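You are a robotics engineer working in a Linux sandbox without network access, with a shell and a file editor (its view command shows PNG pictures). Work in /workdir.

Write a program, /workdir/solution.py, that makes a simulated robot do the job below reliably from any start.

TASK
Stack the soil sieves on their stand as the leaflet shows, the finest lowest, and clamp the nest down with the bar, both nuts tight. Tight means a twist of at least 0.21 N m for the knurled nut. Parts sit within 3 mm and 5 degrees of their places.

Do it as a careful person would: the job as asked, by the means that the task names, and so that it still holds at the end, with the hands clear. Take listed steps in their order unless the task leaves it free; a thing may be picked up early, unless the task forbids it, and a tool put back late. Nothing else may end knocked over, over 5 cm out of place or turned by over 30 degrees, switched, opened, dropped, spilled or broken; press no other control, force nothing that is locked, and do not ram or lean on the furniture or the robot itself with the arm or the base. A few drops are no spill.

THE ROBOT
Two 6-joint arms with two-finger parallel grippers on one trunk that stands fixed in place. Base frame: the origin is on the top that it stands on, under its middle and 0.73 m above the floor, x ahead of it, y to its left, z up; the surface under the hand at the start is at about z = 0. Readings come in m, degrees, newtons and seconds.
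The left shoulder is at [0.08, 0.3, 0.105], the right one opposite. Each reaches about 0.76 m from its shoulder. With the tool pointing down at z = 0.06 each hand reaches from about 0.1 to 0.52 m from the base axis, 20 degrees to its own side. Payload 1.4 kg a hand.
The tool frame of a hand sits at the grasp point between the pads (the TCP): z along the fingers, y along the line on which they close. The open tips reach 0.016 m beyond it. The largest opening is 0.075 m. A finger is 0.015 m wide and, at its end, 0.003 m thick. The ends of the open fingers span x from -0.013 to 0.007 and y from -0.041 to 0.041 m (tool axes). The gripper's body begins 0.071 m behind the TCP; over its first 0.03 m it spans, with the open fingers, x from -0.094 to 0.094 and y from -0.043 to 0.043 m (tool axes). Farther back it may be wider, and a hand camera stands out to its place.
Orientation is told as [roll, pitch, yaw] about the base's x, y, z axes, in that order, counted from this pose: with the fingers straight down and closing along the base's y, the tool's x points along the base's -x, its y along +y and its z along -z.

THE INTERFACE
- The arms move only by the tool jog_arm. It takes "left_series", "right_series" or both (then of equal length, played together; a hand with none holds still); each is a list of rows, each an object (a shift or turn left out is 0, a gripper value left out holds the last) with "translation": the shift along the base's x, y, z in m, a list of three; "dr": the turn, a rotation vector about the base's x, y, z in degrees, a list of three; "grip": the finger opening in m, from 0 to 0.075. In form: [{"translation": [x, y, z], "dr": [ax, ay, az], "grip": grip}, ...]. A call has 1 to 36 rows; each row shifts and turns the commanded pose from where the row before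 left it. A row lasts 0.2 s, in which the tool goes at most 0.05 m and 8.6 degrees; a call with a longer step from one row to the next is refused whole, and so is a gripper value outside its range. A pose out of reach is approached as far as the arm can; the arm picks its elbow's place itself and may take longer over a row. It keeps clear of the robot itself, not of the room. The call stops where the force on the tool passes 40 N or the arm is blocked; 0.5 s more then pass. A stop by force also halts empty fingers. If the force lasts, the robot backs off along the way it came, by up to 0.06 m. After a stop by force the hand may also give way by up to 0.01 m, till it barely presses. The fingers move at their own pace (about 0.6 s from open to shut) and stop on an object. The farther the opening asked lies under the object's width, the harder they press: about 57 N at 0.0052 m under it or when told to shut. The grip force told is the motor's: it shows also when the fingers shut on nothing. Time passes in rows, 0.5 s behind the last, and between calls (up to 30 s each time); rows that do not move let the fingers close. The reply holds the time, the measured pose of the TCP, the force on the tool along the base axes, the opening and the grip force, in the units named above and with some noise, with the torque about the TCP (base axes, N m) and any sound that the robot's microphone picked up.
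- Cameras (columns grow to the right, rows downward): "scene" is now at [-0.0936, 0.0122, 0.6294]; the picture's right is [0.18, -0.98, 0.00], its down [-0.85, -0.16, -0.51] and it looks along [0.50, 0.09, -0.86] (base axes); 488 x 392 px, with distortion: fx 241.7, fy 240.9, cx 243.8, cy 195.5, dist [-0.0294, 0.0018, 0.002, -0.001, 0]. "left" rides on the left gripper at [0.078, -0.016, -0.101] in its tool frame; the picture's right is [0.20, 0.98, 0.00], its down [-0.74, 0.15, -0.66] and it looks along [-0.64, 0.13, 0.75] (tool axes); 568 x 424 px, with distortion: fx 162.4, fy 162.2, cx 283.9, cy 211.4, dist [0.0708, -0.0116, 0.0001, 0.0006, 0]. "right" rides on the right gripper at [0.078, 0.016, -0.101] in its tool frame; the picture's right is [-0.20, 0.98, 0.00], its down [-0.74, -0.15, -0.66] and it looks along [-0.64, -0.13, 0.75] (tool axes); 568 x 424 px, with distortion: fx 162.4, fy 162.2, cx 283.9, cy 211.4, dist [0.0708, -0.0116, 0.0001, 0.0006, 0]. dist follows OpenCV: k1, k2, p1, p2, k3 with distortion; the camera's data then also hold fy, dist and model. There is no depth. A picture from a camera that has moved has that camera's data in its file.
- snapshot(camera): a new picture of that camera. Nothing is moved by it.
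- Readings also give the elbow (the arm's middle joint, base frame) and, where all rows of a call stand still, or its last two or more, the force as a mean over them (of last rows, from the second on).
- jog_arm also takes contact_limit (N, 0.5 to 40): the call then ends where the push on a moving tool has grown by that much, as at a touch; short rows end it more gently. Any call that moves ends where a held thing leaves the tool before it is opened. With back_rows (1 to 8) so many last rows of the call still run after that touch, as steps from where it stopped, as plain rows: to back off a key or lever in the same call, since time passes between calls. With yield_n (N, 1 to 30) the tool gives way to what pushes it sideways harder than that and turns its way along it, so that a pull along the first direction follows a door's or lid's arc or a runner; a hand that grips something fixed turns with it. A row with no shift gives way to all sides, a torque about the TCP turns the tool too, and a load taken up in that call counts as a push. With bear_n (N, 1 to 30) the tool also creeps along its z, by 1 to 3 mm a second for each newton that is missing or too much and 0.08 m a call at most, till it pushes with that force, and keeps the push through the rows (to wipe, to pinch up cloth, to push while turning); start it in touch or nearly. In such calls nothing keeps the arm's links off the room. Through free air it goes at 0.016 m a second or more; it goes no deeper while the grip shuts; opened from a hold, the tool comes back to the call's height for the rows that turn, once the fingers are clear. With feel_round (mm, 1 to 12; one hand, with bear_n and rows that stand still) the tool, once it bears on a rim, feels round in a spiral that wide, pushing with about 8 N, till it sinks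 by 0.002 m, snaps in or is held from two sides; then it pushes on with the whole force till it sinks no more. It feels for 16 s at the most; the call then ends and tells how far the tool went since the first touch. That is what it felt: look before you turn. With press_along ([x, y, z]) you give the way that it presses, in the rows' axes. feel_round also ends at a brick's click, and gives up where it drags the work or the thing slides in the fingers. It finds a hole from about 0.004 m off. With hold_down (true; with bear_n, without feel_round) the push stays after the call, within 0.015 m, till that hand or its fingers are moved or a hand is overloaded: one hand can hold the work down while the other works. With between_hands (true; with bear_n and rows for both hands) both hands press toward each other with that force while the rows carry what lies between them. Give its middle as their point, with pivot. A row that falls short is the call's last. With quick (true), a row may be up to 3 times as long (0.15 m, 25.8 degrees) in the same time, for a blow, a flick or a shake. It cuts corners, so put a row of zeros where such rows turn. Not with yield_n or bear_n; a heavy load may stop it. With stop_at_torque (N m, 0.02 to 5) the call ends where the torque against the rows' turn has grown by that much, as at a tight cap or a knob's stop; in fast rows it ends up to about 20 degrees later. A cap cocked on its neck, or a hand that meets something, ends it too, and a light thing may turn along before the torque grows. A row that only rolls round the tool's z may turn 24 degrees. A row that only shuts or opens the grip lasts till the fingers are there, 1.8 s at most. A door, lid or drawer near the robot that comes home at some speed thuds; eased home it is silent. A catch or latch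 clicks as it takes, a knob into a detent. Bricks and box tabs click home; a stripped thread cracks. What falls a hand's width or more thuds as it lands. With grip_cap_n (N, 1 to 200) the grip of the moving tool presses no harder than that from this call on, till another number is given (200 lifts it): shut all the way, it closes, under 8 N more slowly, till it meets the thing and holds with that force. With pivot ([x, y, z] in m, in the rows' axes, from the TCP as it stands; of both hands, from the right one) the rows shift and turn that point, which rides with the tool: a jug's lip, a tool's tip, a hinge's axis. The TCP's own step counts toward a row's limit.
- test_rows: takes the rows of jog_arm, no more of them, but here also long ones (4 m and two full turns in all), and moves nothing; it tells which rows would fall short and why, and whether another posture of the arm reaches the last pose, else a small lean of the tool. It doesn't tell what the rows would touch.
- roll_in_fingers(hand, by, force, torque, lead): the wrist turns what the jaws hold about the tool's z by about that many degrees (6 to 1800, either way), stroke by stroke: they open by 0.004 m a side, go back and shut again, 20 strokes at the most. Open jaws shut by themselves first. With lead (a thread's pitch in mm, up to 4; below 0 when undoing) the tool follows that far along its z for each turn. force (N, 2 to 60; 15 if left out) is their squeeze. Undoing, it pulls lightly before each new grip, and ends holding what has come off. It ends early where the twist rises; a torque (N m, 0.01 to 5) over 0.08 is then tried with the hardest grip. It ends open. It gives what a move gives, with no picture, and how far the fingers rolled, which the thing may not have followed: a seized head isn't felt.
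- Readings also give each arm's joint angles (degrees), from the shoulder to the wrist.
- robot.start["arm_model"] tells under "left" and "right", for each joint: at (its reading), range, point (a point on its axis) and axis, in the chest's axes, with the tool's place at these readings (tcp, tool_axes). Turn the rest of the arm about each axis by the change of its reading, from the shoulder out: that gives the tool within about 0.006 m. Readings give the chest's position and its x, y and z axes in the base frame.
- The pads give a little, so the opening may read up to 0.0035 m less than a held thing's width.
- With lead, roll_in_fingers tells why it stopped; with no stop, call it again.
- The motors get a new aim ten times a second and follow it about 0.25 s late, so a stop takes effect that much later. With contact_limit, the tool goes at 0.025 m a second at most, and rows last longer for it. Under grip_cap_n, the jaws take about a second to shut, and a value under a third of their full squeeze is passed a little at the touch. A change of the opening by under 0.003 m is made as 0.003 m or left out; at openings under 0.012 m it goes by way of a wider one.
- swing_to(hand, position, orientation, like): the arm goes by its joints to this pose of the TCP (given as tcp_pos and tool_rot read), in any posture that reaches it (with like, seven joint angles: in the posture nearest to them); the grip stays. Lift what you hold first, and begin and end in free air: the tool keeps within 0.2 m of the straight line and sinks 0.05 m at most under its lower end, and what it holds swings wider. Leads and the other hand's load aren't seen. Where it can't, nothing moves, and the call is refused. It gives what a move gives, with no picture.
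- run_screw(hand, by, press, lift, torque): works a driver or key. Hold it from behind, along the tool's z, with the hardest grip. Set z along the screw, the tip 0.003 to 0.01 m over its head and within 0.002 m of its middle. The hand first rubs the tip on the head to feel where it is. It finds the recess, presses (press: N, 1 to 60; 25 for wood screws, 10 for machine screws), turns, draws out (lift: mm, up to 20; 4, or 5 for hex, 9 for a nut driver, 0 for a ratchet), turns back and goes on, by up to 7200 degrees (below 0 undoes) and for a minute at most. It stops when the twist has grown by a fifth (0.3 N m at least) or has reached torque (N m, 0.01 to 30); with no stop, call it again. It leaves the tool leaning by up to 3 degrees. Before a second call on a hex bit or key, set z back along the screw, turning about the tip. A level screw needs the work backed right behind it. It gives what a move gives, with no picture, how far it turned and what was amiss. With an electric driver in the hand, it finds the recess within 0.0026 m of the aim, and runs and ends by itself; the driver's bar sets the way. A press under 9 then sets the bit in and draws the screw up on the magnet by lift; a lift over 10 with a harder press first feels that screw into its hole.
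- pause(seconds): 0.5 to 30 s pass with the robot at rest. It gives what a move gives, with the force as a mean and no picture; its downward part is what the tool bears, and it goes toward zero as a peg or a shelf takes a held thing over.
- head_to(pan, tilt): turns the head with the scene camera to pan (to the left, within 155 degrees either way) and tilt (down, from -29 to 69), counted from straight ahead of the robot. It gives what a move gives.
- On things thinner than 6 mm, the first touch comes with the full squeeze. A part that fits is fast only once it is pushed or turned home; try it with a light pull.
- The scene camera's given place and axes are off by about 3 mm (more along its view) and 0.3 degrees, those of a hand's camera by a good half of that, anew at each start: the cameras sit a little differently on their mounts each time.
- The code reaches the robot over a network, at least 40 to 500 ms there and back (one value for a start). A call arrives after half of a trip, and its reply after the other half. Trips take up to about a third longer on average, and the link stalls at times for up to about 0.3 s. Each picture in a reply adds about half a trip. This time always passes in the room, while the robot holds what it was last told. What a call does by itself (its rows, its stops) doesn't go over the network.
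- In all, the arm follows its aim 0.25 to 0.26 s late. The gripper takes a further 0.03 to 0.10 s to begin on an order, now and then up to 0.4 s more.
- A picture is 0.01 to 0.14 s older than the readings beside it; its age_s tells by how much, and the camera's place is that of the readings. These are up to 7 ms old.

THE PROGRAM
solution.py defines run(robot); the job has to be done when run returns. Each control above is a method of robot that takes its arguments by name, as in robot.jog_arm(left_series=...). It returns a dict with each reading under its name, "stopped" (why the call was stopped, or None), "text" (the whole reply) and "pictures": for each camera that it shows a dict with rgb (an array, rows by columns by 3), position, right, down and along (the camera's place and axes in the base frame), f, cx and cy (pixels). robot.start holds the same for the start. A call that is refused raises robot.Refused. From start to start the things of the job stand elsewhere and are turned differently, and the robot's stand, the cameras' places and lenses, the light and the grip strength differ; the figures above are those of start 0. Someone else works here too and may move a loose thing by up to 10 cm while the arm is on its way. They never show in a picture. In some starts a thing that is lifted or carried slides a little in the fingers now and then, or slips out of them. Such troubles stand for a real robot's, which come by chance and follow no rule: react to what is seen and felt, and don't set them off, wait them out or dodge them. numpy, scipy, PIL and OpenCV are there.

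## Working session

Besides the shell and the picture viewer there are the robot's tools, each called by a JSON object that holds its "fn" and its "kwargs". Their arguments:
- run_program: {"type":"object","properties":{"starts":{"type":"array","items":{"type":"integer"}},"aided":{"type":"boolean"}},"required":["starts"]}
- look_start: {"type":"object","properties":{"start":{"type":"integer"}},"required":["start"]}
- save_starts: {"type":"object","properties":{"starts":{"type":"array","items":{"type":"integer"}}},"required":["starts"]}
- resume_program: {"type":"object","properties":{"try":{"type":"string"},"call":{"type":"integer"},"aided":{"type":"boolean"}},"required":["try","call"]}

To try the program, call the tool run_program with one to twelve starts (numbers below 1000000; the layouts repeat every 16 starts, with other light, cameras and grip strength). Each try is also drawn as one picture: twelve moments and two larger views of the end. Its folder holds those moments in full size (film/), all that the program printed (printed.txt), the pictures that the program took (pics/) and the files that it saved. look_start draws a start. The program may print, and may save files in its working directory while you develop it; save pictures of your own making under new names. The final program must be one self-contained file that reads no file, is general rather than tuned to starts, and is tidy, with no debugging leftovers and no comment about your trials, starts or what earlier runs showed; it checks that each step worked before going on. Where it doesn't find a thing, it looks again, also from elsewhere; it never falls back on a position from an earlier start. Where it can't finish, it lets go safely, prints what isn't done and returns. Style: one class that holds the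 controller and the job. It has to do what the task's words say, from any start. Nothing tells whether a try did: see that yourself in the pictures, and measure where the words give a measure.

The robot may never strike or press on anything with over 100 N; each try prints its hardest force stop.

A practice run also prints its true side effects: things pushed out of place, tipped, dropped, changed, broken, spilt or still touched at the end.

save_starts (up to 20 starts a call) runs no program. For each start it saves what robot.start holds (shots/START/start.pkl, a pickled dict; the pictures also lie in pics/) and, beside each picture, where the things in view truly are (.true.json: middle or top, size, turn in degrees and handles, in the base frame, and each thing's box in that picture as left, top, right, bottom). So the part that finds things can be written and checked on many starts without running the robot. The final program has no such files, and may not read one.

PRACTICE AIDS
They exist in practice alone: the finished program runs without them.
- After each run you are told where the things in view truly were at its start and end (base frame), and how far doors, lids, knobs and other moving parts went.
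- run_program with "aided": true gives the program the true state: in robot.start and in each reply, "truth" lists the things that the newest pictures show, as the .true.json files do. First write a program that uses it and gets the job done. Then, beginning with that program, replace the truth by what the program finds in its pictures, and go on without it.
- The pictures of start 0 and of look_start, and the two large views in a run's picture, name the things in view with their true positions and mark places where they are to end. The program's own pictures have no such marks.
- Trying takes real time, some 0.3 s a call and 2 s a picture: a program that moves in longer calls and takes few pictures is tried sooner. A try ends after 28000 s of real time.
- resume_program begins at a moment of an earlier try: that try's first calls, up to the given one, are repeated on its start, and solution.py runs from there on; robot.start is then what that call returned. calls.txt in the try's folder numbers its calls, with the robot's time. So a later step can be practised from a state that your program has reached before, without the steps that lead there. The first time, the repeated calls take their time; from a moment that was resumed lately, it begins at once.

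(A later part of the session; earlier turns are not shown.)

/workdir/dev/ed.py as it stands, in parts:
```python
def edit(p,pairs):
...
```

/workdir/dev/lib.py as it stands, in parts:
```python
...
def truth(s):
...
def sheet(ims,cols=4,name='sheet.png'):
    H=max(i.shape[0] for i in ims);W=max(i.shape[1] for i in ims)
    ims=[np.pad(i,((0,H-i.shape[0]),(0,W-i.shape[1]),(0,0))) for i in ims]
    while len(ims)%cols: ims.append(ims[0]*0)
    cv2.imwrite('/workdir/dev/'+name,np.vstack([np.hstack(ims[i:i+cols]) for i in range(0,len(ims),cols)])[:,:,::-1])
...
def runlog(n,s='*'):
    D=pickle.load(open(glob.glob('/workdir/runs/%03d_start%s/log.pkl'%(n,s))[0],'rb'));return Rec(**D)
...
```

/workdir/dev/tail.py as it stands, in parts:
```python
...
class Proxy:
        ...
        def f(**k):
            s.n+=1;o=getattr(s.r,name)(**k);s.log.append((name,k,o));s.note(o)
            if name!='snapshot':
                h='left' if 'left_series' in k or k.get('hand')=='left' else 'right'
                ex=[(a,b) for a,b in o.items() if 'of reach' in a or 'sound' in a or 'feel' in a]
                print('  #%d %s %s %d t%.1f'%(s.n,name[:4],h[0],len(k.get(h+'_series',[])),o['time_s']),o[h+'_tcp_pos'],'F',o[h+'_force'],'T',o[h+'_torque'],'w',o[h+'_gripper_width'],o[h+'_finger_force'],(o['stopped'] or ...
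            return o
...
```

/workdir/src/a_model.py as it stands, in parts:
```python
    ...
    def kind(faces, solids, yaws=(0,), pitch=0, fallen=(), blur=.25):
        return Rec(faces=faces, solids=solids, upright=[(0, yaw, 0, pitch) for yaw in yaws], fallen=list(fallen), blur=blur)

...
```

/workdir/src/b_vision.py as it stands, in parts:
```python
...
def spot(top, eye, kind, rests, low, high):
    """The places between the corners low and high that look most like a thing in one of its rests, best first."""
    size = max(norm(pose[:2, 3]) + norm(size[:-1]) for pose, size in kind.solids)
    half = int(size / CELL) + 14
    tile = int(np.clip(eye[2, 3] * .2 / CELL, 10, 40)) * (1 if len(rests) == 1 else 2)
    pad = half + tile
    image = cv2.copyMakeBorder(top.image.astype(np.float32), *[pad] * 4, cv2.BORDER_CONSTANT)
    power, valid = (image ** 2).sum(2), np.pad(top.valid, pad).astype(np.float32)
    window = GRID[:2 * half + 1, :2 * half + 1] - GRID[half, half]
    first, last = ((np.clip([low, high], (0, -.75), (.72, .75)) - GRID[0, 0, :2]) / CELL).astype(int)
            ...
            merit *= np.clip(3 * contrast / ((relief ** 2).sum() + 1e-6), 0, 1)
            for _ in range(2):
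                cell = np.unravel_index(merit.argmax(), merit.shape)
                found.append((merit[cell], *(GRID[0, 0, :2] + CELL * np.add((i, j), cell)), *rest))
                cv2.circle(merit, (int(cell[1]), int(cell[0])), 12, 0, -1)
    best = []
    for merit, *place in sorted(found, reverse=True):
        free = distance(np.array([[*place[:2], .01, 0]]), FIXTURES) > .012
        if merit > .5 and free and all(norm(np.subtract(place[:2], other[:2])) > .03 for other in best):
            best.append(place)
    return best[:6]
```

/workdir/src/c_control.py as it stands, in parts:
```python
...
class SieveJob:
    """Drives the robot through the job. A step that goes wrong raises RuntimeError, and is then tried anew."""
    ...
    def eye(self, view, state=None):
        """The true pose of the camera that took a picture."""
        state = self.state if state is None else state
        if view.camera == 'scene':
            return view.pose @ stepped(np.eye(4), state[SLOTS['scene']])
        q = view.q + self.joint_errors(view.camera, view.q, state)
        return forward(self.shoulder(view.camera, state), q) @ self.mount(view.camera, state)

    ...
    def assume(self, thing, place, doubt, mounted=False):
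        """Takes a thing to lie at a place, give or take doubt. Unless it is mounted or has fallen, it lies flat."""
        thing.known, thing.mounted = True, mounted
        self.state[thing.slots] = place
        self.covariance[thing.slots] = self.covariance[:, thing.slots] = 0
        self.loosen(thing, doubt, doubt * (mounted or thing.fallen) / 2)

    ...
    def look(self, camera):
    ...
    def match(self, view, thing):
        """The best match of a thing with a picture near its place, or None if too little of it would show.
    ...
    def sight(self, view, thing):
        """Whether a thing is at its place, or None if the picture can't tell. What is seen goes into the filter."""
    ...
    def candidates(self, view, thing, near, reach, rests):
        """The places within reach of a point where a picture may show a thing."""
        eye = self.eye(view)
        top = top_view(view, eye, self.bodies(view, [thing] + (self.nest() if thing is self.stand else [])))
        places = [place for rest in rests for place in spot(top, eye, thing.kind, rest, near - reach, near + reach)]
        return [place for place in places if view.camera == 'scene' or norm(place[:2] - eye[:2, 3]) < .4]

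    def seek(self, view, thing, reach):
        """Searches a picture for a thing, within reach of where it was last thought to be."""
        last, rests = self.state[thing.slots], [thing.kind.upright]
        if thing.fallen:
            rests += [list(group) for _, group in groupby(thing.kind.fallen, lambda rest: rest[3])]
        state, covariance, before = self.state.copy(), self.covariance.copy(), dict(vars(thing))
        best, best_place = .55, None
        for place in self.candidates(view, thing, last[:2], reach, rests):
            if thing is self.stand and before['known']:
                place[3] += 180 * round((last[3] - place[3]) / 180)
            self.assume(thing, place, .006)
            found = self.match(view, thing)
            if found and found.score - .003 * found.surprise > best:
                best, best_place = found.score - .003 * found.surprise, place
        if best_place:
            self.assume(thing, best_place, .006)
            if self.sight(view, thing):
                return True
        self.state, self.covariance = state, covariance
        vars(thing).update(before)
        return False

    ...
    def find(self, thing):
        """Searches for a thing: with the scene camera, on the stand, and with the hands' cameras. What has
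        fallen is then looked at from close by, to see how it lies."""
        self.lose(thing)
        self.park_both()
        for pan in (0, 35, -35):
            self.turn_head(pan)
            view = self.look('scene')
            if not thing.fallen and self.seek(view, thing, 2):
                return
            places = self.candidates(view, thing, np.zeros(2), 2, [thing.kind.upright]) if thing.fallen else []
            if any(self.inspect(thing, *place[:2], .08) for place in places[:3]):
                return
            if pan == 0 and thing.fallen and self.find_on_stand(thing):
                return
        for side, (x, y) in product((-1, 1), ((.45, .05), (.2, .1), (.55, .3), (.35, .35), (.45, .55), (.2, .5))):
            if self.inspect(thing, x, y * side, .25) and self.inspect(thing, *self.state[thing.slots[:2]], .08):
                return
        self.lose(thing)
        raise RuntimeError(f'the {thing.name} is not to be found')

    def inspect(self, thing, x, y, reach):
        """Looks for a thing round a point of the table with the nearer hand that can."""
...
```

```bash
cd /workdir; cat src/d_job.py
```

```text
    # -------------------------------------------------------------------------------------- planning

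    def seat(self, part):
        """The true pose that a part is to take on the stand."""
        return self.pose(self.stand) @ shift(part.rod * ROD_OFFSET, 0, part.handling.seat)

    def grips(self, part):
        """The tool's poses in a part's frame that hold it."""
        return [shift(-.005, aside, part.handling.height) @ pointing(0, tilt)
                for tilt in range(20, 50, 4) for aside in {part.handling.aside, -part.handling.aside}]

    def stance(self, hand, part, place, grip, rise, touching):
        """The merit of the best way to turn a grip round a part at a place, and the tool's pose for that.
        The merit is below zero if there is no way."""
        tools = place @ turn(Z, np.array([0, 180]) if part.name == 'bar' else np.arange(0, 360, 6)) @ grip
        low, high = self.posture(hand, tools), self.posture(hand, shift(z=rise) @ tools)
        free = np.minimum(self.leeway(hand, low), self.leeway(hand, high))
        if free.max() < 1:
            return -1, None
        tools, low, high, free = (values[free >= 1] for values in (tools, low, high, free))
        room = np.minimum(self.clearance(hand, low, part.handling.opening, (), touching),
                          self.clearance(hand, high, part.handling.opening, (part, inv(grip)), touching))
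        awkward = abs(low[:, 4:]).sum(1) / 1000 + np.maximum(75 - low[:, 2], 0) / 100 + abs(lean(grip) - 152) / 200
        merit = np.where(room > .002, 1 + np.minimum(free, 10) / 10 + np.minimum(room, .02) / .02 - awkward, -1)
        return merit.max(), tools[merit.argmax()]

    def stance_to_take(self, hand, part, grip):
        return self.stance(hand, part, self.pose(part), grip, HOVER, [part] + [self.stand, *self.nest()] * part.mounted)

    def stance_to_fit(self, hand, part, grip):
        return self.stance(hand, part, self.seat(part), grip, part.handling.depth + .012, [self.stand, *self.nest()])

    def choose(self, part):
        """The hand and the grip that serve best to take a part and to fit it, or else just to take it."""
        plans = []
        for hand, grip in product(SIDE, self.grips(part)):
            take = self.stance_to_take(hand, part, grip)[0]
            if take > 0:
                plans.append((max(min(take, self.stance_to_fit(hand, part, grip)[0]), take / 100), hand, grip))
        return max(plans, key=lambda plan: plan[0], default=(-1, None, None))

    def choose_rod(self, nut):
        """Gives a nut the free rod that leaves the best plans for both nuts."""
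        other, = (each for each in self.nuts if each is not nut)
        if other.mounted:
            nut.rod = -other.rod
            return
        merits = {}
        for rod in (-1, 1):
            nut.rod, other.rod = rod, -rod
            merits[rod] = sum(self.choose(each)[0] for each in self.nuts if each.known)
        nut.rod = max(merits, key=merits.get)

    def arc(self, hand, place, grip):
        """The longest clockwise sweep that a grip can make round a nut at a place, as a list of turns."""
        turns = np.arange(0, -720, -7.5)
        low, high = (self.posture(hand, place @ shift(z=rise) @ turn(Z, turns) @ grip) for rise in (-.007, .016))
        good = np.minimum(self.leeway(hand, low), self.leeway(hand, high)) > 2
        if good.any():
            good[good] = self.clearance(hand, low[good], HANDLING['nut'].opening, (), [self.stand, *self.nest()]) > .006
        return max(np.split(turns, np.flatnonzero(~good)), key=len)[1:22]

    # --------------------------------------------------------------------------------------- the job

    def survey(self):
        """Finds the things, and learns each arm's errors from a few looks at the stand."""
        self.park_both()
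        self.turn_head(0)
        view = self.look('scene')
        for thing in self.things.values():
            if not thing.known and not self.seek(view, thing, 2) and thing.name in ('leaflet', 'stand'):
                self.find(thing)
        for hand in SIDE:
            visited, sightings = [], 0
            for span in (.36, .3, .26, .24, .24, .3, .26, .24):
                view = sightings < 5 and self.look_at(hand, self.pose(self.stand)[:3, 3] + (0, 0, .05), span, visited)
                if view:
                    visited.append(view.q)
                    if self.sight(view, self.stand):
                        sightings += 1
                        self.review(view, .4, [self.stand])
            self.park(hand)
        for part in self.stack + self.nuts:
            if not part.known:
                self.find(part)
        self.surveyed = True

    def approach(self, hand, part, tool):
        """Brings the open fingers down round a part, and sees on the way that it is still there."""
        grasp = inv(self.pose(part)) @ tool
        self.travel(hand, self.posture(hand, shift(z=HOVER) @ tool), part.handling.opening)
        for rise in (HOVER, .027, 0):
            goal = shift(z=rise) @ self.pose(part) @ grasp
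            if rise:
                self.reach(hand, goal, .002)
            elif self.move(hand, goal, .003, contact_limit=20) and gap(self.tool(hand), goal)[2] > .004:
                raise RuntimeError(f'the fingers met something over the {part.name}')
            view = self.look(hand)
            if part.mounted:
                self.check_stand(view)
            if not self.sight(view, part):
                part.fallen |= part.mounted
                if part.mounted or not self.seek(view, part, .14):
                    self.lose(part)
                raise RuntimeError(f'the {part.name} was not where it had been')
            if rise == HOVER:
                self.review(view, .25, [part])
        self.reach(hand, self.pose(part) @ grasp, .0015)

    def take(self, hand, part, grip):
        """Picks a part up and makes sure that it hangs in the fingers."""
        self.approach(hand, part, self.stance_to_take(hand, part, grip)[1])
        self.loads[hand] = Rec(thing=part, pose=inv(self.tool(hand) @ self.mount(hand)) @ self.pose(part), seen=False)
        self.grip(hand, 0)
        self.lose(part)
        self.move(hand, shift(z=HOVER) @ self.tool(hand))
        if not self.watch(self.look(hand)):
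            raise RuntimeError(f'the {part.name} is not in the fingers')

    def release(self, hand, mounted):
        """Lets go of the held part where it is, rises, and tells whether it is seen to have stayed there."""
        part = self.loads[hand].thing
        there = self.tool(hand) @ self.hold(hand)
        if mounted:
            self.assume(part, (*(inv(self.pose(self.stand)) @ there)[:2, 3], part.handling.seat, 0, 0, 0), .002, True)
        else:
            self.assume(part, (*there[:2, 3], 0, heading(there), 0, 0), .003)
        self.grip(hand, part.handling.opening)
        self.loads[hand] = None
        self.reach(hand, shift(z=.027) @ self.tool(hand), .004)
        view = self.look(hand)
        if mounted:
            self.sight(view, self.stand)
        if not self.sight(view, part):
            self.lose(part)
            part.fallen = True
            raise RuntimeError(f'the {part.name} did not stay where it was put')

    def accept(self, part):
        """Counts a mounted part as seated if it has been seen to sit flat in its place."""
        x, y, z = self.state[part.slots[:3]]
        off = inv(self.seat(part)) @ self.pose(part)
        print('   SEAT', part.name, (off[:3, 3] * 1e3).round(1), lean(off).round(1))
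        part.seated = norm(off[:2, 3]) < .0028 and abs(off[2, 3]) < .002 and lean(off) < (8 if part.rod else 2.5)
        if part.seated:
            part.fallen = False
            self.assume(part, (x, y, z if part.rod else part.handling.seat, 0, 0, 0), .0003, True)
            self.covariance[part.slots[2], part.slots[2]] += .001 ** 2 * bool(part.rod)
        return part.seated

    def lower(self, hand, place, rise, pace=.002, **options):
        """Brings the held part to some height over a place on the stand, and measures its gap to that place."""
        part = self.loads[hand].thing
        self.move(hand, shift(z=rise) @ self.seat(part) @ place @ inv(self.hold(hand)), pace, **options)
        self.observe(hand)
        return gap(self.tool(hand) @ self.hold(hand), self.seat(part) @ place)

    def observe(self, hand):
        """Looks at the held part and at the stand with what is on it."""
        view, part = self.look(hand), self.loads[hand].thing
        if not self.watch(view):
            raise RuntimeError(f'the {part.name} is not seen in the fingers')
        self.check_stand(view)

    def jiggle(self, hand):
        """Eases a part that has caught on something: up a little, and down again in small circles."""
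        angles = np.arange(25) * np.pi / 4
        coil = shift(.0025 * np.cos(angles), .0025 * np.sin(angles), np.linspace(.004, -.004, 25))
        self.follow(hand, self.posture(hand, coil @ self.tool(hand)))

    def fit_part(self, hand, tool):
        """Sets the held part into its seat. It is lined up on the way down, and again if it does not go in."""
        part = self.loads[hand].thing
        depth, grip = part.handling.depth, inv(self.hold(hand))
        turns = self.arc(hand, self.seat(part), grip) if part.rod else []
        place = turn(Z, turns[0] if len(turns) else heading(inv(self.seat(part)) @ tool @ self.hold(hand)))
        if part.name == 'bar':
            place = turn(Z, 180 * round(heading(place) / 180))
        self.travel(hand, self.posture(hand, shift(z=depth + .012) @ self.seat(part) @ place @ grip))
        self.observe(hand)
        for _ in range(4):
            for above in (.008, .004, .003, .002):
                miss = self.lower(hand, place, depth + above)
                if above < .005 and norm(miss[:2]) + ROD_OFFSET * abs(miss[5]) * (part.name == 'bar') < .0013:
                    break
            if norm(miss[:2]) < .0025 and self.lower(hand, place, depth - .004, .001)[2] < depth - .002:
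                break
        else:
            raise RuntimeError(f'the {part.name} does not go into its seat')
        if len(turns) > 1:
            self.follow(hand, self.posture(hand, self.seat(part) @ turn(Z, turns[1:]) @ inv(self.hold(hand))), stop_at_torque=TWIST)
            self.observe(hand)
        for tolerance in () if part.rod else (.0009, .001, .0012, .0015, .002):
            miss = self.lower(hand, place, .001, contact_limit=12)
            if miss[2] > .003:
                self.jiggle(hand)
            elif norm(miss[:2]) < tolerance:
                break
        else:
            if not part.rod:
                raise RuntimeError(f'the {part.name} does not go right down')
        self.release(hand, True)
        if not self.accept(part):
            raise RuntimeError(f'the {part.name} does not sit right')

    def lay_down(self, hand):
        """Puts the held part on a free spot from where a hand can take it straight to its seat."""
        part, grip = self.loads[hand].thing, inv(self.hold(hand))
        plans = [(self.stance_to_fit(*plan)[0], *plan) for plan in product(SIDE, [part], self.grips(part))]
        plans = [plan[1:] for plan in sorted(plans, key=lambda plan: -plan[0])[:4]]
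        others, body = self.solids([part]), cover(part.kind.solids)
        best, tool = 0, None
        for x, y, yaw in self.random.uniform((.12, -.4, 0), (.5, .4, 180), (400, 3)):
            spot_ = shift(x, y) @ turn(Z, yaw)
            if distance(placed_spheres(spot_, body), others) > .02:
                merit, pose = self.stance(hand, part, spot_, grip, HOVER, [part])
                if merit > best:
                    merit = min(merit, max(self.stance(taker, part, spot_, regrip, HOVER, [part])[0] for taker, _, regrip in plans))
                best, tool = max((best, tool), (merit, pose), key=lambda pair: pair[0])
        if tool is None:
            raise RuntimeError(f'there is no room to lay the {part.name} down')
        place = tool @ self.hold(hand)
        self.travel(hand, self.posture(hand, shift(z=HOVER) @ tool))
        view = self.look(hand)
        self.review(view, .3)
        if not self.watch(view) or distance(placed_spheres(place, body), self.solids([part])) < .01:
            raise RuntimeError(f'the {part.name} cannot be laid down here')
        self.move(hand, place @ inv(self.hold(hand)), .003, contact_limit=20)
        part.fallen = False
        self.release(hand, False)

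    def install(self, part):
        """Takes a part to its seat, by way of the table if no one grip will do."""
        for _ in range(4):
            hand = next((hand for hand, load in self.loads.items() if load), None)
            if hand is None:
                self.park_both()
                self.turn_head(0)
                self.review(self.look('scene'))
                if not part.known:
                    self.find(part)
                    self.park_both()
                if part.mounted and self.accept(part):
                    return
                if part in self.nuts:
                    self.choose_rod(part)
                _, hand, grip = self.choose(part)
                if hand is None:
                    self.pull_nearer(part)
                    continue
                self.take(hand, part, grip)
            merit, tool = self.stance_to_fit(hand, part, inv(self.hold(hand)))
            if merit > 0:
                return self.fit_part(hand, tool)
            self.lay_down(hand)
        raise RuntimeError(f'no grip takes the {part.name} to its seat')

    def pull_nearer(self, part):
        """Pinches the far bar askew, and slides it over the table to where it can be gripped squarely."""
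        for skew in (15, 25, 35, 45):
            grips = [shift(along) @ turn(Z, side * skew) @ grip for along in (-.04, 0, .04) for side in (-1, 1) for grip in self.grips(part)]
            merit, tool, hand = max(((*self.stance_to_take(hand, part, grip), hand) for hand in SIDE for grip in grips), key=lambda plan: plan[0])
            if merit > 0 and part.name == 'bar':
                break
        else:
            raise RuntimeError(f'the {part.name} is out of reach')
        print('SKEW', skew, merit, hand, inv(self.pose(part)) @ tool)
        self.approach(hand, part, tool)
        grip, start = inv(self.pose(part)) @ self.tool(hand), self.pose(part)
        others, body = self.solids([part]), cover(part.kind.solids)
        best, goal = 0, None
        for x, y, yaw in self.random.uniform((-.1, -.1, -50), (.1, .1, 50), (300, 3)):
            way = between(start, shift(x, y) @ start @ turn(Z, yaw), 8)
            room = distance(placed_spheres(way, body), others)
            if room.min() > min(room[0] - .002, .025) and self.leeway(hand, self.posture(hand, way @ grip)).min() > 0:
                merit = max(self.stance(hand, part, way[-1], regrip, HOVER, [part])[0] for regrip in self.grips(part)[2::2])
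                best, goal = max((best, goal), (merit, way[-1]), key=lambda pair: pair[0])
        if goal is None:
            raise RuntimeError('there is no room to pull the bar nearer')
        self.grip(hand, 0)
        self.move(hand, shift(z=.002) @ goal @ grip, .006)
        self.assume(part, (*goal[:2, 3], 0, heading(goal), 0, 0), .01)
        self.grip(hand, .075)
        self.reach(hand, shift(z=HOVER) @ self.tool(hand), .004)
        if not self.seek(self.look(hand), part, .06):
            self.lose(part)

    def screw(self, nut, floor):
        """Turns a nut clockwise, stroke by stroke, until its foot is down at floor or it is tight."""
        plans = [(hand, grip, self.arc(hand, self.seat(nut), grip)) for hand in SIDE for grip in self.grips(nut)]
        hand, grip, turns = max(plans, key=lambda plan: len(plan[2]) - abs(lean(plan[1]) - 152) / 8)
        print('ARC', hand, 180 - lean(grip), turns[0], turns[-1])
        self.park(OTHER[hand])
        self.approach(hand, nut, self.pose(nut) @ turn(Z, turns[len(turns) // 2]) @ grip)
        height = nut.slots[2]

        def turned():
            return turns[0] + (heading(inv(self.pose(nut)) @ self.tool(hand) @ inv(grip)) - turns[0] + 270) % 360 - 270

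        def sweep(end, pace, sink=0.0, **options):
            way = np.linspace((turned(), 0), (end, sink), int(abs(end - turned()) / pace) + 2)[1:]
            return self.follow(hand, self.posture(hand, self.pose(nut) @ shift(z=-way[:, 1]) @ turn(Z, way[:, 0]) @ grip), **options)

        total, stops = 0, 0
        while stops < 2 and (left := (self.state[height] - floor) / PITCH * 360) > 30:
            sweep(turns[0], 8)
            view = self.look(hand)
            self.check_stand(view)
            if self.sight(view, nut) is False:
                nut.fallen = True
                self.lose(nut)
                raise RuntimeError(f'the {nut.name} is not seen on its rod')
            self.grip(hand, 0)
            if self.opening(hand) < .025 or total > 3600:
                raise RuntimeError(f'the {nut.name} does not run down')
            pace = 4 if self.state[height] < BAR_TOP + .001 else 8
            why = sweep(max(turns[-1], turns[0] - left), pace, .001, stop_at_torque=self.twist)
            stroke = max(turns[0] - turned(), 10)
            self.state[height] -= PITCH * stroke / 360
            self.covariance[height, height] += .0002 ** 2
            print('   STROKE %.0f z %.4f' % (stroke, self.state[height]), why)
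            self.stroked(nut)
            self.grip(hand, nut.handling.opening)
            total += stroke
            stops = (stops if stroke < 25 else 0) + 1 if why and 'torque' in why else 0
        self.reach(hand, shift(z=.027) @ self.tool(hand), .004)
        if self.state[height] > BAR_TOP + .002:
            raise RuntimeError(f'the {nut.name} sticks on its rod')
        if total > 45:
            for each in self.nuts:
                each.tight = False
        nut.down, nut.tight = True, stops == 2

    def recover(self):
        """After a mishap, finds out what the hands still hold and raises them into free air."""
        for hand in SIDE:
            if self.loads[hand] and self.opening(hand) < .0015:
                self.loads[hand].thing.fallen, self.loads[hand] = True, None
            if not self.loads[hand] and self.now[f'{hand}_finger_force'] > 10:
                self.grip(hand, min(self.opening(hand) + .022, .075))
            if self.clearance(hand, self.joints(hand)) < .01:
                rises = [rise for rise in (.035, .025, .015) if self.leeway(hand, self.posture(hand, shift(z=rise) @ self.tool(hand))) > 0]
                if rises:
                    self.move(hand, shift(z=rises[0]) @ self.tool(hand))
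            if self.loads[hand]:
                self.watch(self.look(hand))
        self.review(self.look('scene'))

    def remaining(self):
        """The steps still to be done, in their order: what each is called, its method and its arguments."""
        steps = [('find the parts', self.survey)] * (not self.surveyed)
        steps += [(f'fit the {part.name}', self.install, part) for part in self.stack if not part.seated]
        for nut, floor in zip(self.nuts, (BAR_TOP + .0006, 0)):
            steps += [(f'put on {nut.name}', self.install, nut)] * (not nut.seated)
            steps += [(f'run down {nut.name}', self.screw, nut, floor)] * (not nut.down)
        return steps + [(f'tighten {nut.name}', self.screw, nut, 0) for nut in self.nuts if not nut.tight]

    def work(self):
        """Does step after step, and tries again what goes wrong."""
        failures, mishap = Counter(), False
        while (steps := self.remaining()) and failures[steps[0][0]] < 6:
            title, method, *arguments = steps[0]
            try:
                if mishap:
                    mishap = False
                    self.recover()
                method(*arguments)
                self.mark(title)
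            except (RuntimeError, self.robot.Refused) as error:
                print(f'Could not {title} yet: {error}.')
                failures[title] += 1
                mishap = True
                self.mark('failed')
        self.park_both()
        print('Not done: ' + ', '.join(step[0] for step in steps) if steps else 'The nest is stacked and clamped.')
```

```bash
cd /workdir; cat dev/tail.py dev/lib.py dev/brief.sh dev/ed.py dev/show.py; ls runs
```

```text
# ================= development wrapper
import sys,pickle,time,traceback
np.set_printoptions(precision=4,suppress=True,linewidth=170)
class Proxy:
    def __init__(s,r): s.r=r;s.start=r.start;s.Refused=r.Refused;s.log=[('start',{},r.start)];s.truth={};s.n=0;s.note(r.start)
    def note(s,o):
        for t in o.get('truth',[]): s.truth.setdefault(t['name'],[]).append(t)
    def __getattr__(s,name):
        def f(**k):
            s.n+=1;o=getattr(s.r,name)(**k);s.log.append((name,k,o));s.note(o)
            if name!='snapshot':
                h='left' if 'left_series' in k or k.get('hand')=='left' else 'right'
                ex=[(a,b) for a,b in o.items() if 'of reach' in a or 'sound' in a or 'feel' in a]
                print('  #%d %s %s %d t%.1f'%(s.n,name[:4],h[0],len(k.get(h+'_series',[])),o['time_s']),o[h+'_tcp_pos'],'F',o[h+'_force'],'T',o[h+'_torque'],'w',o[h+'_gripper_width'],o[h+'_finger_force'],(o['stopped'] or '')[:70],ex or '',{a:b for a,b in k.items() if 'series' not in a} or '')
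            return o
        return f
FITS=[]
_fit=fit
def fit(view,faces,guess,cov,others=()):
    f=_fit(view,faces,guess,cov,others);e=f and outline(view,faces,f.pose,others)
    FITS.append(dict(n=view.n,f=f and vars(f),guess=guess,px=e and e.pixels,cov=cov));return f
class Dev(SieveJob):
    def look(s,c):
        v=super().look(c);v.n=s.robot.n;s.robot.log[-1][2]['hidden']=np.packbits(v.hidden);s.robot.log[-1][2]['last']=s.now;return v
    def tell(s,tag,v,name,r):
        F=FITS[-1];F['name']=tag+' '+name;f=F['f'];F['eye']=s.eye(v)
        print('  @%d %s %s %s %s'%(v.n,v.camera[0],tag,name,r),f and 'sc %.2f ev %d su %.1f d %s'%(f['score'],f['evidence'],f['surprise'],(gap(f['pose'],F['guess'])*([1e3]*3+[57.3]*3)).round(1)),end=' ')
    def sight(s,v,t):
        r=super().sight(v,t)
        if r is not None: s.tell('sight',v,t.name,r);print(s.state[t.slots].round(4).tolist()[:4+2*(t.fallen or t.mounted)])
        return r
    def seek(s,v,t,r):
        k=len(FITS);o=super().seek(v,t,r);print('  seek @%d'%v.n,t.name,o,['%.2f'%F['f']['score'] for F in FITS[k:] if F['f']]);return o
    def watch(s,v):
        r=super().watch(v);s.tell('watch',v,s.loads[v.camera].thing.name,r);H=s.hold(v.camera);print((H[:3,3]*1e3).round(1),'lean %.1f'%lean(s.tool(v.camera)@H));return r
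    def route(s,h,g,o):
        t=time.time();p=super().route(h,g,o);print('  route',h,len(p),'%.1fs'%(time.time()-t),'room %.3f'%min(s.clearance(h,np.linspace(a,b,30)).min() for a,b in zip(p,p[1:])));return p
    def choose(s,t):
        t0=time.time();r=super().choose(t);print('CHOOSE',t.name,t.rod,'%.2f'%r[0],r[1],r[1] and ('tilt %.0f'%(180-lean(r[2])),r[2][:3,3]),'%.1fs'%(time.time()-t0));return r
    def lower(s,h,place,rise,*a,**k):
        m=super().lower(h,place,rise,*a,**k);print('   MISS at %.0f:'%(rise*1e3),(m*([1e3]*3+[57.3]*3)).round(1));return m
    def stroked(s,nut): print('   TRUE',[(b['centre'],b['yaw'],b['tilt']) for b in s.robot.truth.get('knurled nut',[])[-2:] if b['centre'][2]>.1]);s.mark('stroke')
    def remaining(s):
        r=super().remaining();return [] if r and r[0][0]==getattr(s,'until',0) else r
    def mark(s,tag):
        d={k:v for k,v in vars(s).items() if k!='robot'};pickle.dump(d,open('ck_%d.pkl'%s.robot.n,'wb'));print('== MARK',tag,s.robot.n,'real %.0f'%(time.time()-T0),[(v[-1]['centre'],v[-1]['tilt']) for k,v in s.robot.truth.items() if tag.split()[-1] in k or 'stand' in k]);sys.stdout.flush()
    def load(s,path):
        vars(s).update(pickle.load(open(path,'rb')));s.robot.n=int(path.split('_')[-1][:-4])
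        for t in s.things.values(): t.kind=KINDS[t.name.split()[0]];t.handling=HANDLING.get(t.name.split()[0])
    def report(s):
        sd=np.sqrt(np.diag(s.covariance))
        for h in SIDE: x=s.state[SLOTS[h]];print(h,x[:6].round(1),x[12:18].round(1),(x[18:21]*1e3).round(1),'base',(x[24:]*1e3).round(1),'sd',sd[SLOTS[h]][:6].round(1),(sd[SLOTS[h]][18:21]*1e3).round(1))
        for t in s.things.values(): print(t.name,t.known,s.pose(t)[:3,3],'%.1f'%heading(s.pose(t)),sd[t.slots])
def run(robot):
    global T0
    T0=time.time();out=sys.stdout;sys.stdout=open('out.txt','w');p=Proxy(robot)
    try:
        j=Dev.__new__(Dev);j.robot=p;j.until=None
        try: script(j,p)
        except Exception: print(traceback.format_exc());print(traceback.format_exc()[-600:],file=out)
        j.report()
    finally:
        pickle.dump(dict(log=p.log,fits=FITS,n0=p.n-len(p.log)+1),open('log.pkl','wb'));sys.stdout.close();sys.stdout=out;print('real %.0f s, %d calls'%(time.time()-T0,p.n))
import glob,pickle,json,sys,time
exec(compile(''.join(open(f).read() for f in sorted(glob.glob('/workdir/src/[a-d]_*.py'))),'/workdir/solution.py','exec'))
np.set_printoptions(precision=4,suppress=True,linewidth=170)
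NAME={'blue sieve':'blue','green sieve':'green','yellow sieve':'yellow','red sieve':'red','clamp bar':'bar','knurled nut':'nut','sieve leaflet':'leaflet','sieve lid':'lid','sieve pan':'pan','sieve stand':'stand','soil bag packet':'packet'}
def truth(s):
    T={}
    for k in (s%16,s%16+16):
      for c in ['scene','left','right']:
        for t in json.load(open(f'/workdir/shots/{k}/pics/000_{c}.true.json'))['things']: T[(NAME[t['name']],tuple(np.round(t['centre'],2)))]=t
    out=[]
    for (n,_),t in T.items():
        x,y,_=t['centre'];yaw=t['yaw']
        if n in('leaflet','packet'): yaw+=90
        W=shift(x,y)@turn(Z,yaw)
        if n=='leaflet': W=W@shift(x=-.092)
        out.append((n,W))
    return out
def start(s): return pickle.load(open(f'/workdir/shots/{s}/start.pkl','rb'))
def loadlog(pat): return pickle.load(open(glob.glob(f'/workdir/runs/{pat}/log.pkl')[0],'rb'))
def tcp_of(o,h): return frame(o[h+'_tcp_pos'],Rotation.from_euler('xyz',o[h+'_tool_rot'],degrees=True))@DOWN
def oldview(L,i):
    h,p=list(L[i][2]['pictures'].items())[0];v=view_of(p);v.name=h;v.rgb=p['rgb'];o=L[i][2]['last']
    if h!='scene':
        T=inv(v.pose)@tcp_of(o,h);w=o[h+'_gripper_width']
        for s in(-1,1):
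            for part in(FINGER_SECTIONS[:3],FINGER_SECTIONS[2:]): hide(v,carry(T,[(x,s*(w/2+y),z) for z,t,a,b in part for x in(a,b) for y in(0,t)]))
        hide(v,carry(T,list(product((.01,-.097),(-.045,.045),(-.064,-.09)))));hide(v,carry(T,list(product((-.015,-.05),(-.03,.03),(-.09,-.17)))))
    return v
def armcov(T0,mm=6,deg=3.5):
    A=np.eye(6);a=T0[:3,3]-[0,-.008,.126];A[:3,3:]=-np.cross(np.eye(3),a);return A@spread(mm/1e3,deg)@A.T
def sheet(ims,cols=4,name='sheet.png'):
    H=max(i.shape[0] for i in ims);W=max(i.shape[1] for i in ims)
    ims=[np.pad(i,((0,H-i.shape[0]),(0,W-i.shape[1]),(0,0))) for i in ims]
    while len(ims)%cols: ims.append(ims[0]*0)
    cv2.imwrite('/workdir/dev/'+name,np.vstack([np.hstack(ims[i:i+cols]) for i in range(0,len(ims),cols)])[:,:,::-1])
def crop(rgb,uv,O=400,dots=True,flip=True,pad=20):
    c=(uv.min(0)+uv.max(0))/2;S=(uv.max(0)-uv.min(0)).max()+pad;k=O/S*(-1 if flip else 1)
    im=cv2.warpAffine(rgb,np.array([[k,0,O/2-k*c[0]],[0,k,O/2-k*c[1]]]),(O,O),flags=cv2.INTER_CUBIC)
    if dots:
        for a in uv: cv2.circle(im,tuple(np.round(O/2+k*(a-c)).astype(int).tolist()),1,(255,0,255),-1)
    return im
def runlog(n,s='*'):
    D=pickle.load(open(glob.glob('/workdir/runs/%03d_start%s/log.pkl'%(n,s))[0],'rb'));return Rec(**D)
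def runview(D,n):
    o=D.log[n-D.n0][2];c,p=list(o['pictures'].items())[0];v=view_of(p);v.camera=c;v.rgb=p['rgb'];v.o=o
    v.hidden=np.unpackbits(o['hidden'])[:v.hidden.size].reshape(v.hidden.shape);return v
def loadck(path):
    j=SieveJob.__new__(SieveJob);vars(j).update(pickle.load(open(path,'rb')))
    for t in j.things.values(): t.kind=KINDS[t.name.split()[0]];t.handling=HANDLING.get(t.name.split()[0])
    return j
EXTRA={5:(.33,-.42),15:(.42,-.5)}
def fake(s):
    class R: pass
    r=R();r.start=start(s);j=SieveJob(r);j.now=dict(j.now);k=0
    for n,W in truth(s):
        if n=='nut': k+=1;n='nut %d'%k
        j.assume(j.things[n],(W[0,3],W[1,3],0,heading(W),0,30*(n=='leaflet')),.001)
    if k<2: j.assume(j.things['nut 2'],(*EXTRA[s%16],0,0,0,0),.001)
    for h in SIDE: put(j,h,PARKED)
    return j
def put(j,h,q,w=None):
    T=forward(SHOULDER[h],q);j.now[h+'_tcp_pos']=T[:3,3];j.now[h+'_tool_rot']=Rotation.from_matrix((T@DOWN)[:3,:3]).as_euler('xyz',degrees=True)
    if w is not None: j.now[h+'_gripper_width']=w
#!/bin/bash
# brief.sh run [start]
for d in /workdir/runs/$1_start${2:-*}; do echo "######## $d"; python3 - $d <<'PY'
import sys,re
f=[];n=0
def flush():
    global f
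    if f: print('    false x%d:'%len(f),' | '.join(f[:3]));f=[]
for l in open(sys.argv[1]+'/out.txt'):
    l=l.rstrip()
    m=re.match(r'  (@\d+ \w \w+ .*?) False (sc \S+ ev \S+ su \S+)?',l)
    if m: f.append(m[1]+' '+(m[2] or ''));continue
    if 'MARK' in l and 'stroke' not in l: flush();print(' ',re.sub(r' \[.*','',l[8:]),end=';\n' if 'failed' in l else ';');continue
    if re.search('Could not|NOT SEEN|SKEW|stopped|Not done|Traceback|Error|sound|clamped',l) and 'STROKE' not in l: flush();print('\n  !',re.sub(r'\[[^\]]*\] F.*w ','',l)[:170])
PY
done
def edit(p,pairs):
    p='/workdir/'+p;s=open(p).read()
    for a,b in pairs:
        if isinstance(a,tuple):
            i=s.index(a[0]);k=s.index(a[1],i) if a[1] else len(s);s=s[:i]+b+s[k:]
        else:
            assert s.count(a)==1,(s.count(a),a);s=s.replace(a,b)
    open(p,'w').write(s)
# show.py run n [n ...] : pictures with fitted edges; options: -r raw, -f full
exec(open('/workdir/dev/lib.py').read())
opt=[a for a in sys.argv[1:] if a[0]=='-'];args=[a for a in sys.argv[1:] if a[0]!='-']
D=runlog(*args[0].split(':')[:1] and [int(args[0].split(':')[0])]+args[0].split(':')[1:]);ims=[];COL=[(255,0,255),(0,255,255),(255,128,0),(0,255,0),(255,255,255),(255,255,0)]
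O=int(([a[2:] for a in opt if a[1]=='s']+[640])[0]);cols=int(([a[2:] for a in opt if a[1]=='c']+[2])[0])
for n in map(int,args[1:]):
    v=runview(D,n);Fs=[F for F in D.fits if F['n']==n and F.get('px') is not None and 'name' in F]
    uv=np.array([[0,0],v.rgb.shape[1::-1]]) if '-f' in opt or not Fs else Fs[0]['px']
    c=(uv.min(0)+uv.max(0))/2;S=(uv.max(0)-uv.min(0)).max()+(0 if '-f' in opt else 40);k=O/S*(1 if v.camera=='scene' else -1)
    im=cv2.warpAffine(v.rgb,np.array([[k,0,O/2-k*c[0]],[0,k,O/2-k*c[1]]]),(O,O),flags=cv2.INTER_CUBIC)
    if '-g' in opt: im=(255*(im/255.)**.6).astype(np.uint8)
    if '-b' in opt: ims.append(im.copy())
    if '-r' not in opt:
      for F,col in zip(Fs,COL*3):
        for a in F['px']: cv2.circle(im,tuple(np.round(O/2+k*(a-c)).astype(int).tolist()),1,col,-1)
    cv2.putText(im,str(n),(5,20),0,.7,(255,255,255),2);ims.append(im)
sheet(ims,min(cols,len(ims)))
002_start6
003_start6
004_start6
005_start6
006_start13
006_start2
006_start9
007_start6
009_start6
010_start6
011_start6
012_start6
013_start6
014_start6
015_start6
016_start6
017_start6
018_start6
019_start6
020_start6
021_start6
022_start6
023_start6
024_start6
025_start6
026_start14
026_start3
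026_start7
026_start9
```

```bash
cd /workdir; export OMP_NUM_THREADS=1; python3 - <<'E'
exec(open('dev/ed.py').read())
edit('src/b_vision.py',[
('''    """The places between the corners low and high that look most like a thing in one of its rests, best first."""''',
 '''    """The places between the corners low and high that look like a thing in one of its rests, each with its merit."""'''),
('''all(norm(np.subtract(place[:2], other[:2])) > .03 for other in best):
            best.append(place)''','''all(norm(np.subtract(place[:2], other[:2])) > .03 for _, other in best):
            best.append((merit, place))''')])
edit('src/c_control.py',[
('''        places = [place for rest in rests for place in spot(top, eye, thing.kind, rest, near - reach, near + reach)]
        return [place for place in places if view.camera == 'scene' or norm(place[:2] - eye[:2, 3]) < .4]''',
'''        found = [each for rest in rests for each in spot(top, eye, thing.kind, rest, near - reach, near + reach)]
        return [(merit, place) for merit, place in found if view.camera == 'scene' or norm(place[:2] - eye[:2, 3]) < .4]'''),
('''        best, best_place = .55, None
        for place in self''','''        best, best_place = 1.15, None
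        for merit, place in self'''),
('''            if found and found.score - .003 * found.surprise > best:
                best, best_place = found.score - .003 * found.surprise, place''',
'''            if found and merit + found.score - .003 * found.surprise > best:
                best, best_place = merit + found.score - .003 * found.surprise, place'''),
('''self.inspect(thing, *place[:2], .08) for place in places[:3]''','''self.inspect(thing, *place[:2], .08) for _, place in places[:3]'''),
])
E
cat > dev/t.py <<'E'
exec(open('/workdir/dev/lib.py').read())
for run,s in ((26,14),(26,3),(26,7),(26,9),(12,6)):
    D=runlog(run,s);n=[i for i,l in enumerate(D.log) if l[0]=='snapshot'][0];o=D.log[n][2]
    class R:
        start=D.log[0][2]
        def snapshot(s,camera): return o
    j=SieveJob(R());j.now=o['last'];v=j.look('scene');T=truth(s);print('start',s)
    for t in j.things.values():
        t0=time.time();c=j.candidates(v,t,np.zeros(2),2,[t.kind.upright]);t1=time.time()-t0;out=[];best=(0,None)
        st,cv=j.state.copy(),j.covariance.copy()
        for m,p in c:
            j.assume(t,p,.006);f=j.match(v,t)
            e=min([norm(W[:2,3]-p[:2]) for nm,W in T if nm==t.name.split()[0]]+[9])
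            out.append('%s%.2f/%s'%('*' if e<.02 else '',m,f and '%.2f'%f.score))
            if e<.02 and best[1] is None: best=(m,p)
        j.state,j.covariance=st,cv;t.known=False
        if best[1]: j.assume(t,best[1],.006);j.sight(v,t)
        print('  ',t.name,'%.1f %.1f'%(t1,time.time()-t0),' '.join(out))
E
python3 dev/t.py
```

```text
start 14
   leaflet 2.0 2.4 *0.74/0.89 0.70/0.89 0.69/0.88 0.68/0.88 0.67/0.31 0.66/0.54
   stand 4.8 5.0 *0.89/0.84
   packet 4.9 5.1 *0.73/0.57 0.69/0.56 0.63/0.53 0.59/0.57 0.53/0.26
   lid 0.5 0.6 *0.91/0.93
   blue 0.5 0.7 *0.85/0.84 0.63/0.83
   green 0.5 0.7 *0.93/0.85
   yellow 0.5 0.8 *0.83/0.65 0.72/0.80
   red 0.6 0.7 *0.92/0.86
   pan 0.6 0.7 0.62/0.01 0.56/0.08
   nut 1 0.4 0.6 *0.97/0.76 *0.91/0.90 0.82/None 0.82/0.41
   nut 2 0.4 0.5 *0.90/0.91 0.82/None 0.82/0.44
   bar 8.0 8.3 *0.82/0.86 0.50/0.24 0.50/0.72
start 3
   leaflet 2.1 2.5 *0.72/0.90 0.71/0.81 0.69/0.90 0.69/0.65 0.64/0.32 0.62/0.30
   stand 4.9 5.1 *0.89/0.83
   packet 4.9 5.2 *0.78/0.56 0.70/0.61 0.58/0.51 0.57/0.56 0.54/0.37
   lid 0.5 0.6 *0.97/0.94
   blue 0.5 0.7 *0.90/0.86 0.69/0.71
   green 0.5 0.7 *0.92/0.78 0.54/0.17
   yellow 0.5 0.8 *0.81/0.66 0.72/0.87 0.58/0.24
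   red 0.5 0.7 *0.90/0.87
   pan 0.5 0.8 *0.85/0.61 0.83/0.11 0.80/0.05 0.71/0.24 0.56/0.01
   nut 1 0.3 0.6 *0.98/0.95 *0.97/0.96 0.82/0.35 0.77/0.23 0.64/0.33
   nut 2 0.3 0.6 *0.97/0.96 0.82/0.39 0.77/0.20 0.58/0.23
   bar 7.9 8.2 *0.78/0.95 0.57/0.49 0.54/0.17 0.50/0.39
start 7
   leaflet 2.1 2.5 *0.74/0.90 0.71/0.91 0.70/0.75 0.69/0.91 0.66/0.40 0.66/0.52
   stand 4.9 5.1 *0.86/0.83
   packet 5.0 5.3 *0.79/0.59 0.74/0.65 0.62/0.49 0.58/0.55
   lid 0.5 0.6 *0.79/0.91
   blue 0.5 0.7 *0.85/0.84 0.61/0.73
   green 0.5 0.7 *0.87/0.76
   yellow 0.5 0.7 *0.82/0.60 0.74/0.75
   red 0.6 0.7 *0.91/0.82
   pan 0.5 0.7 *0.83/0.62
   nut 1 0.4 0.7 *0.98/0.86 *0.97/0.62 0.83/None 0.80/None 0.60/0.27 0.56/0.28
   nut 2 0.4 0.7 *0.97/0.62 0.83/None 0.80/None 0.60/0.27 0.56/0.28
   bar 8.1 8.2 *0.79/0.80
start 9
   leaflet 2.1 2.4 *0.69/0.86 0.68/0.74 0.64/0.53 0.64/0.86 0.61/0.32 0.60/0.56
   stand 5.0 5.2 *0.86/0.87
   packet 5.3 5.7 *0.75/0.56 0.67/0.60 0.55/0.25 0.54/0.52 0.52/0.18
   lid 0.5 0.7 *0.92/0.94
   blue 0.5 0.7 *0.91/0.85 0.66/0.73
   green 0.5 0.7 *0.93/0.80 0.52/0.12
   yellow 0.5 0.8 *0.80/0.69 0.69/0.84 0.69/0.37
   red 0.5 0.7 *0.87/0.90
   pan 0.5 0.9 *0.86/0.67 0.81/0.07 0.80/0.02 0.72/0.28 0.52/None
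   nut 1 0.4 0.7 *0.99/0.90 *0.98/0.87 0.83/0.39 0.76/0.26 0.75/0.21 0.60/0.31
   nut 2 0.4 0.7 *0.98/0.87 0.83/0.41 0.76/0.31 0.75/0.24 0.60/0.30 0.53/0.26
   bar 8.4 8.6 *0.71/0.86
start 6
   leaflet 2.1 2.4 *0.73/0.90 0.70/0.90 0.70/0.89 0.68/0.89 0.67/0.55 0.63/0.26
   stand 4.8 5.0 *0.89/0.84
   packet 5.1 5.4 *0.80/0.56 0.72/0.60 0.71/0.39 0.65/0.00 0.60/0.00 0.60/0.56
   lid 0.5 0.6 *0.96/0.92
   blue 0.6 0.8 *0.91/0.85 0.69/0.73
   green 0.6 0.8 *0.91/0.82 0.52/0.12
   yellow 0.6 0.8 *0.80/0.61 0.70/0.78
   red 0.6 0.7 *0.89/0.84
   pan 0.6 1.0 *0.84/0.61 0.81/0.07 0.79/0.00 0.74/0.58 0.55/0.15 0.51/0.00
   nut 1 0.4 0.7 *0.96/0.87 *0.94/0.81 0.80/None 0.79/None 0.62/0.23 0.55/0.24
   nut 2 0.4 0.7 *0.94/0.81 0.80/None 0.79/None 0.62/0.24 0.55/0.23
   bar 8.4 8.7 *0.76/0.90 0.53/0.32 0.52/0.28
```

View /workdir/dev/leaf.png

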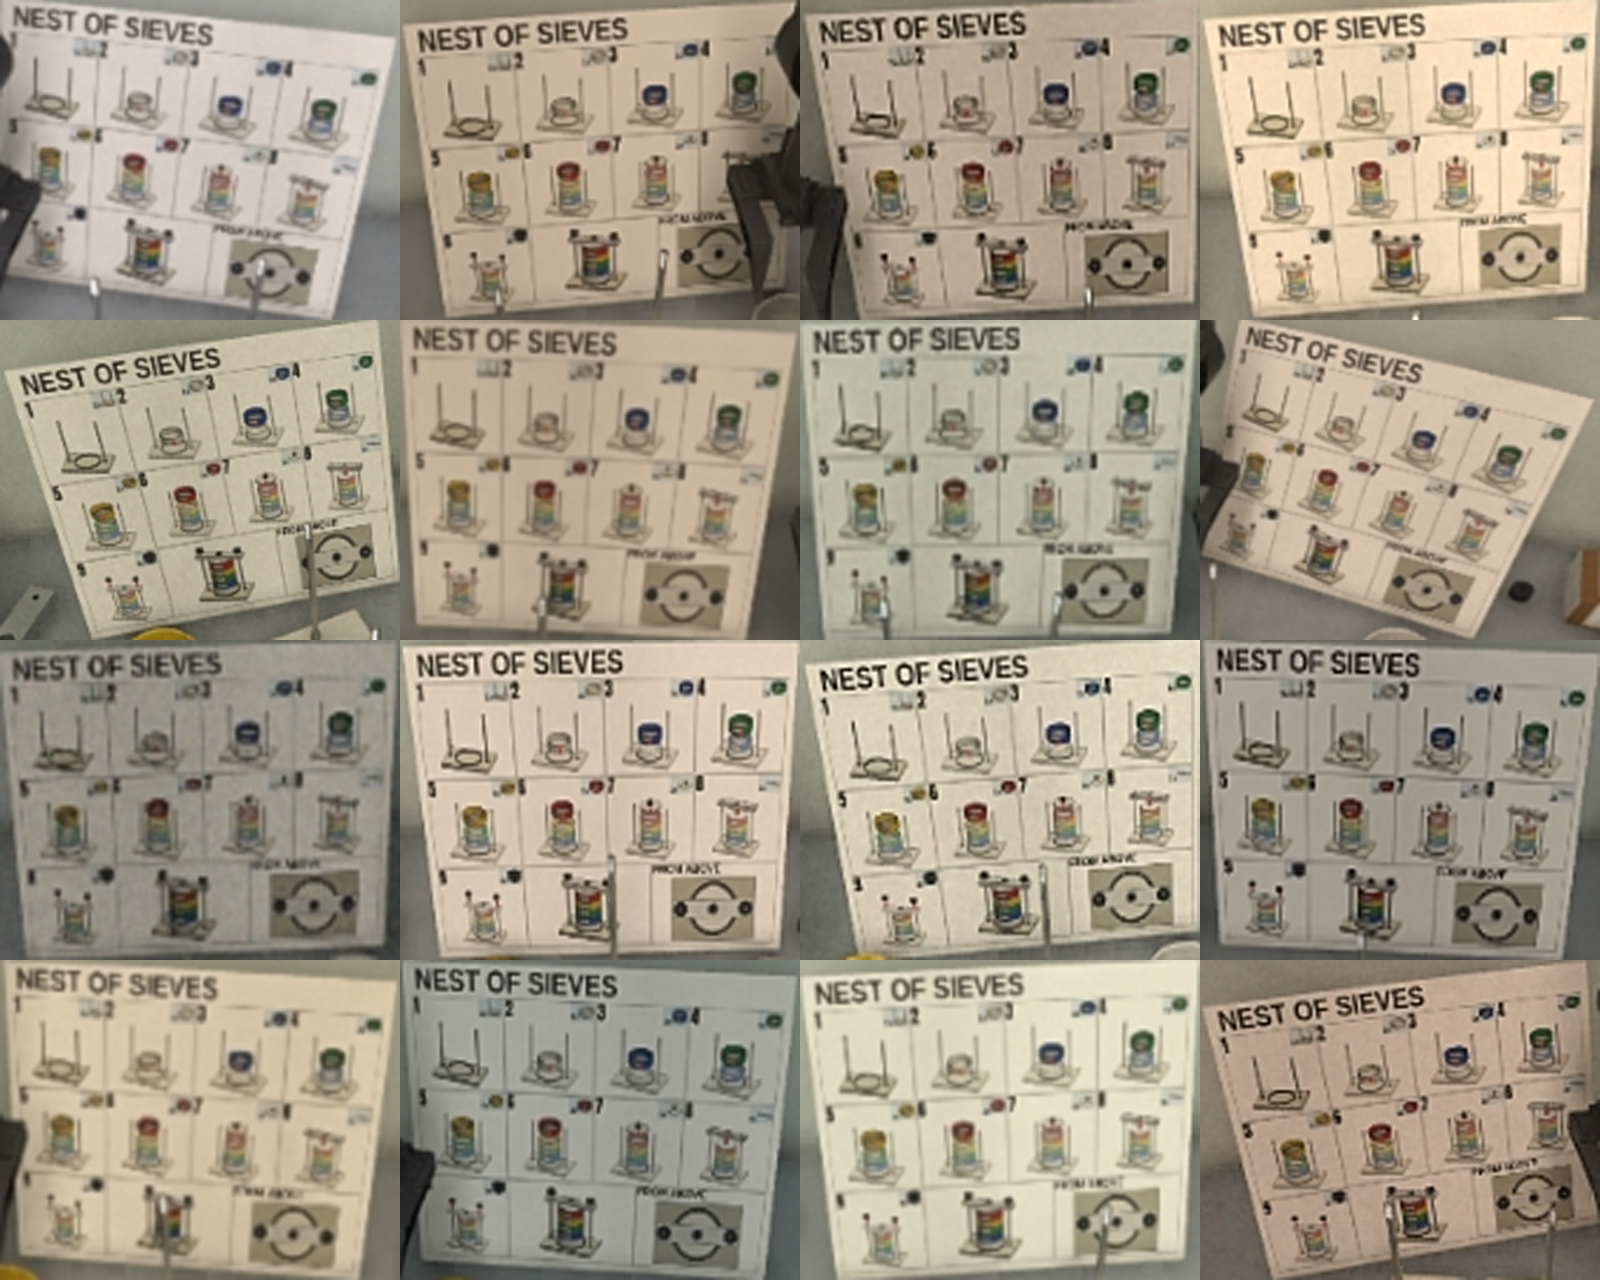

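```bash
cd /workdir; export OMP_NUM_THREADS=1; cat > dev/t2.py <<'E'
exec(open('/workdir/dev/lib.py').read())
ims=[]
for run,s in ((26,14),(26,3)):
    D=runlog(run,s);n=[i for i,l in enumerate(D.log) if l[0]=='snapshot'][0];o=D.log[n][2]
    class R:
        start=D.log[0][2]
        def snapshot(s,camera): return o
    j=SieveJob(R());j.now=o['last'];v=j.look('scene');im=o['pictures']['scene']['rgb'].copy()
    cs,_=cv2.findContours(v.hidden,0,1);im=cv2.resize(im,None,fx=2,fy=2,interpolation=cv2.INTER_CUBIC);cv2.drawContours(im,[2*c for c in cs],-1,(255,0,255),1);ims.append(im)
    print([(n,W[:2,3]) for n,W in truth(s) if n=='pan'])
sheet(ims,2)
E
python3 dev/t2.py
```

```text
[('pan', array([ 0.422, -0.344]))]
[('pan', array([ 0.407, -0.205]))]
```

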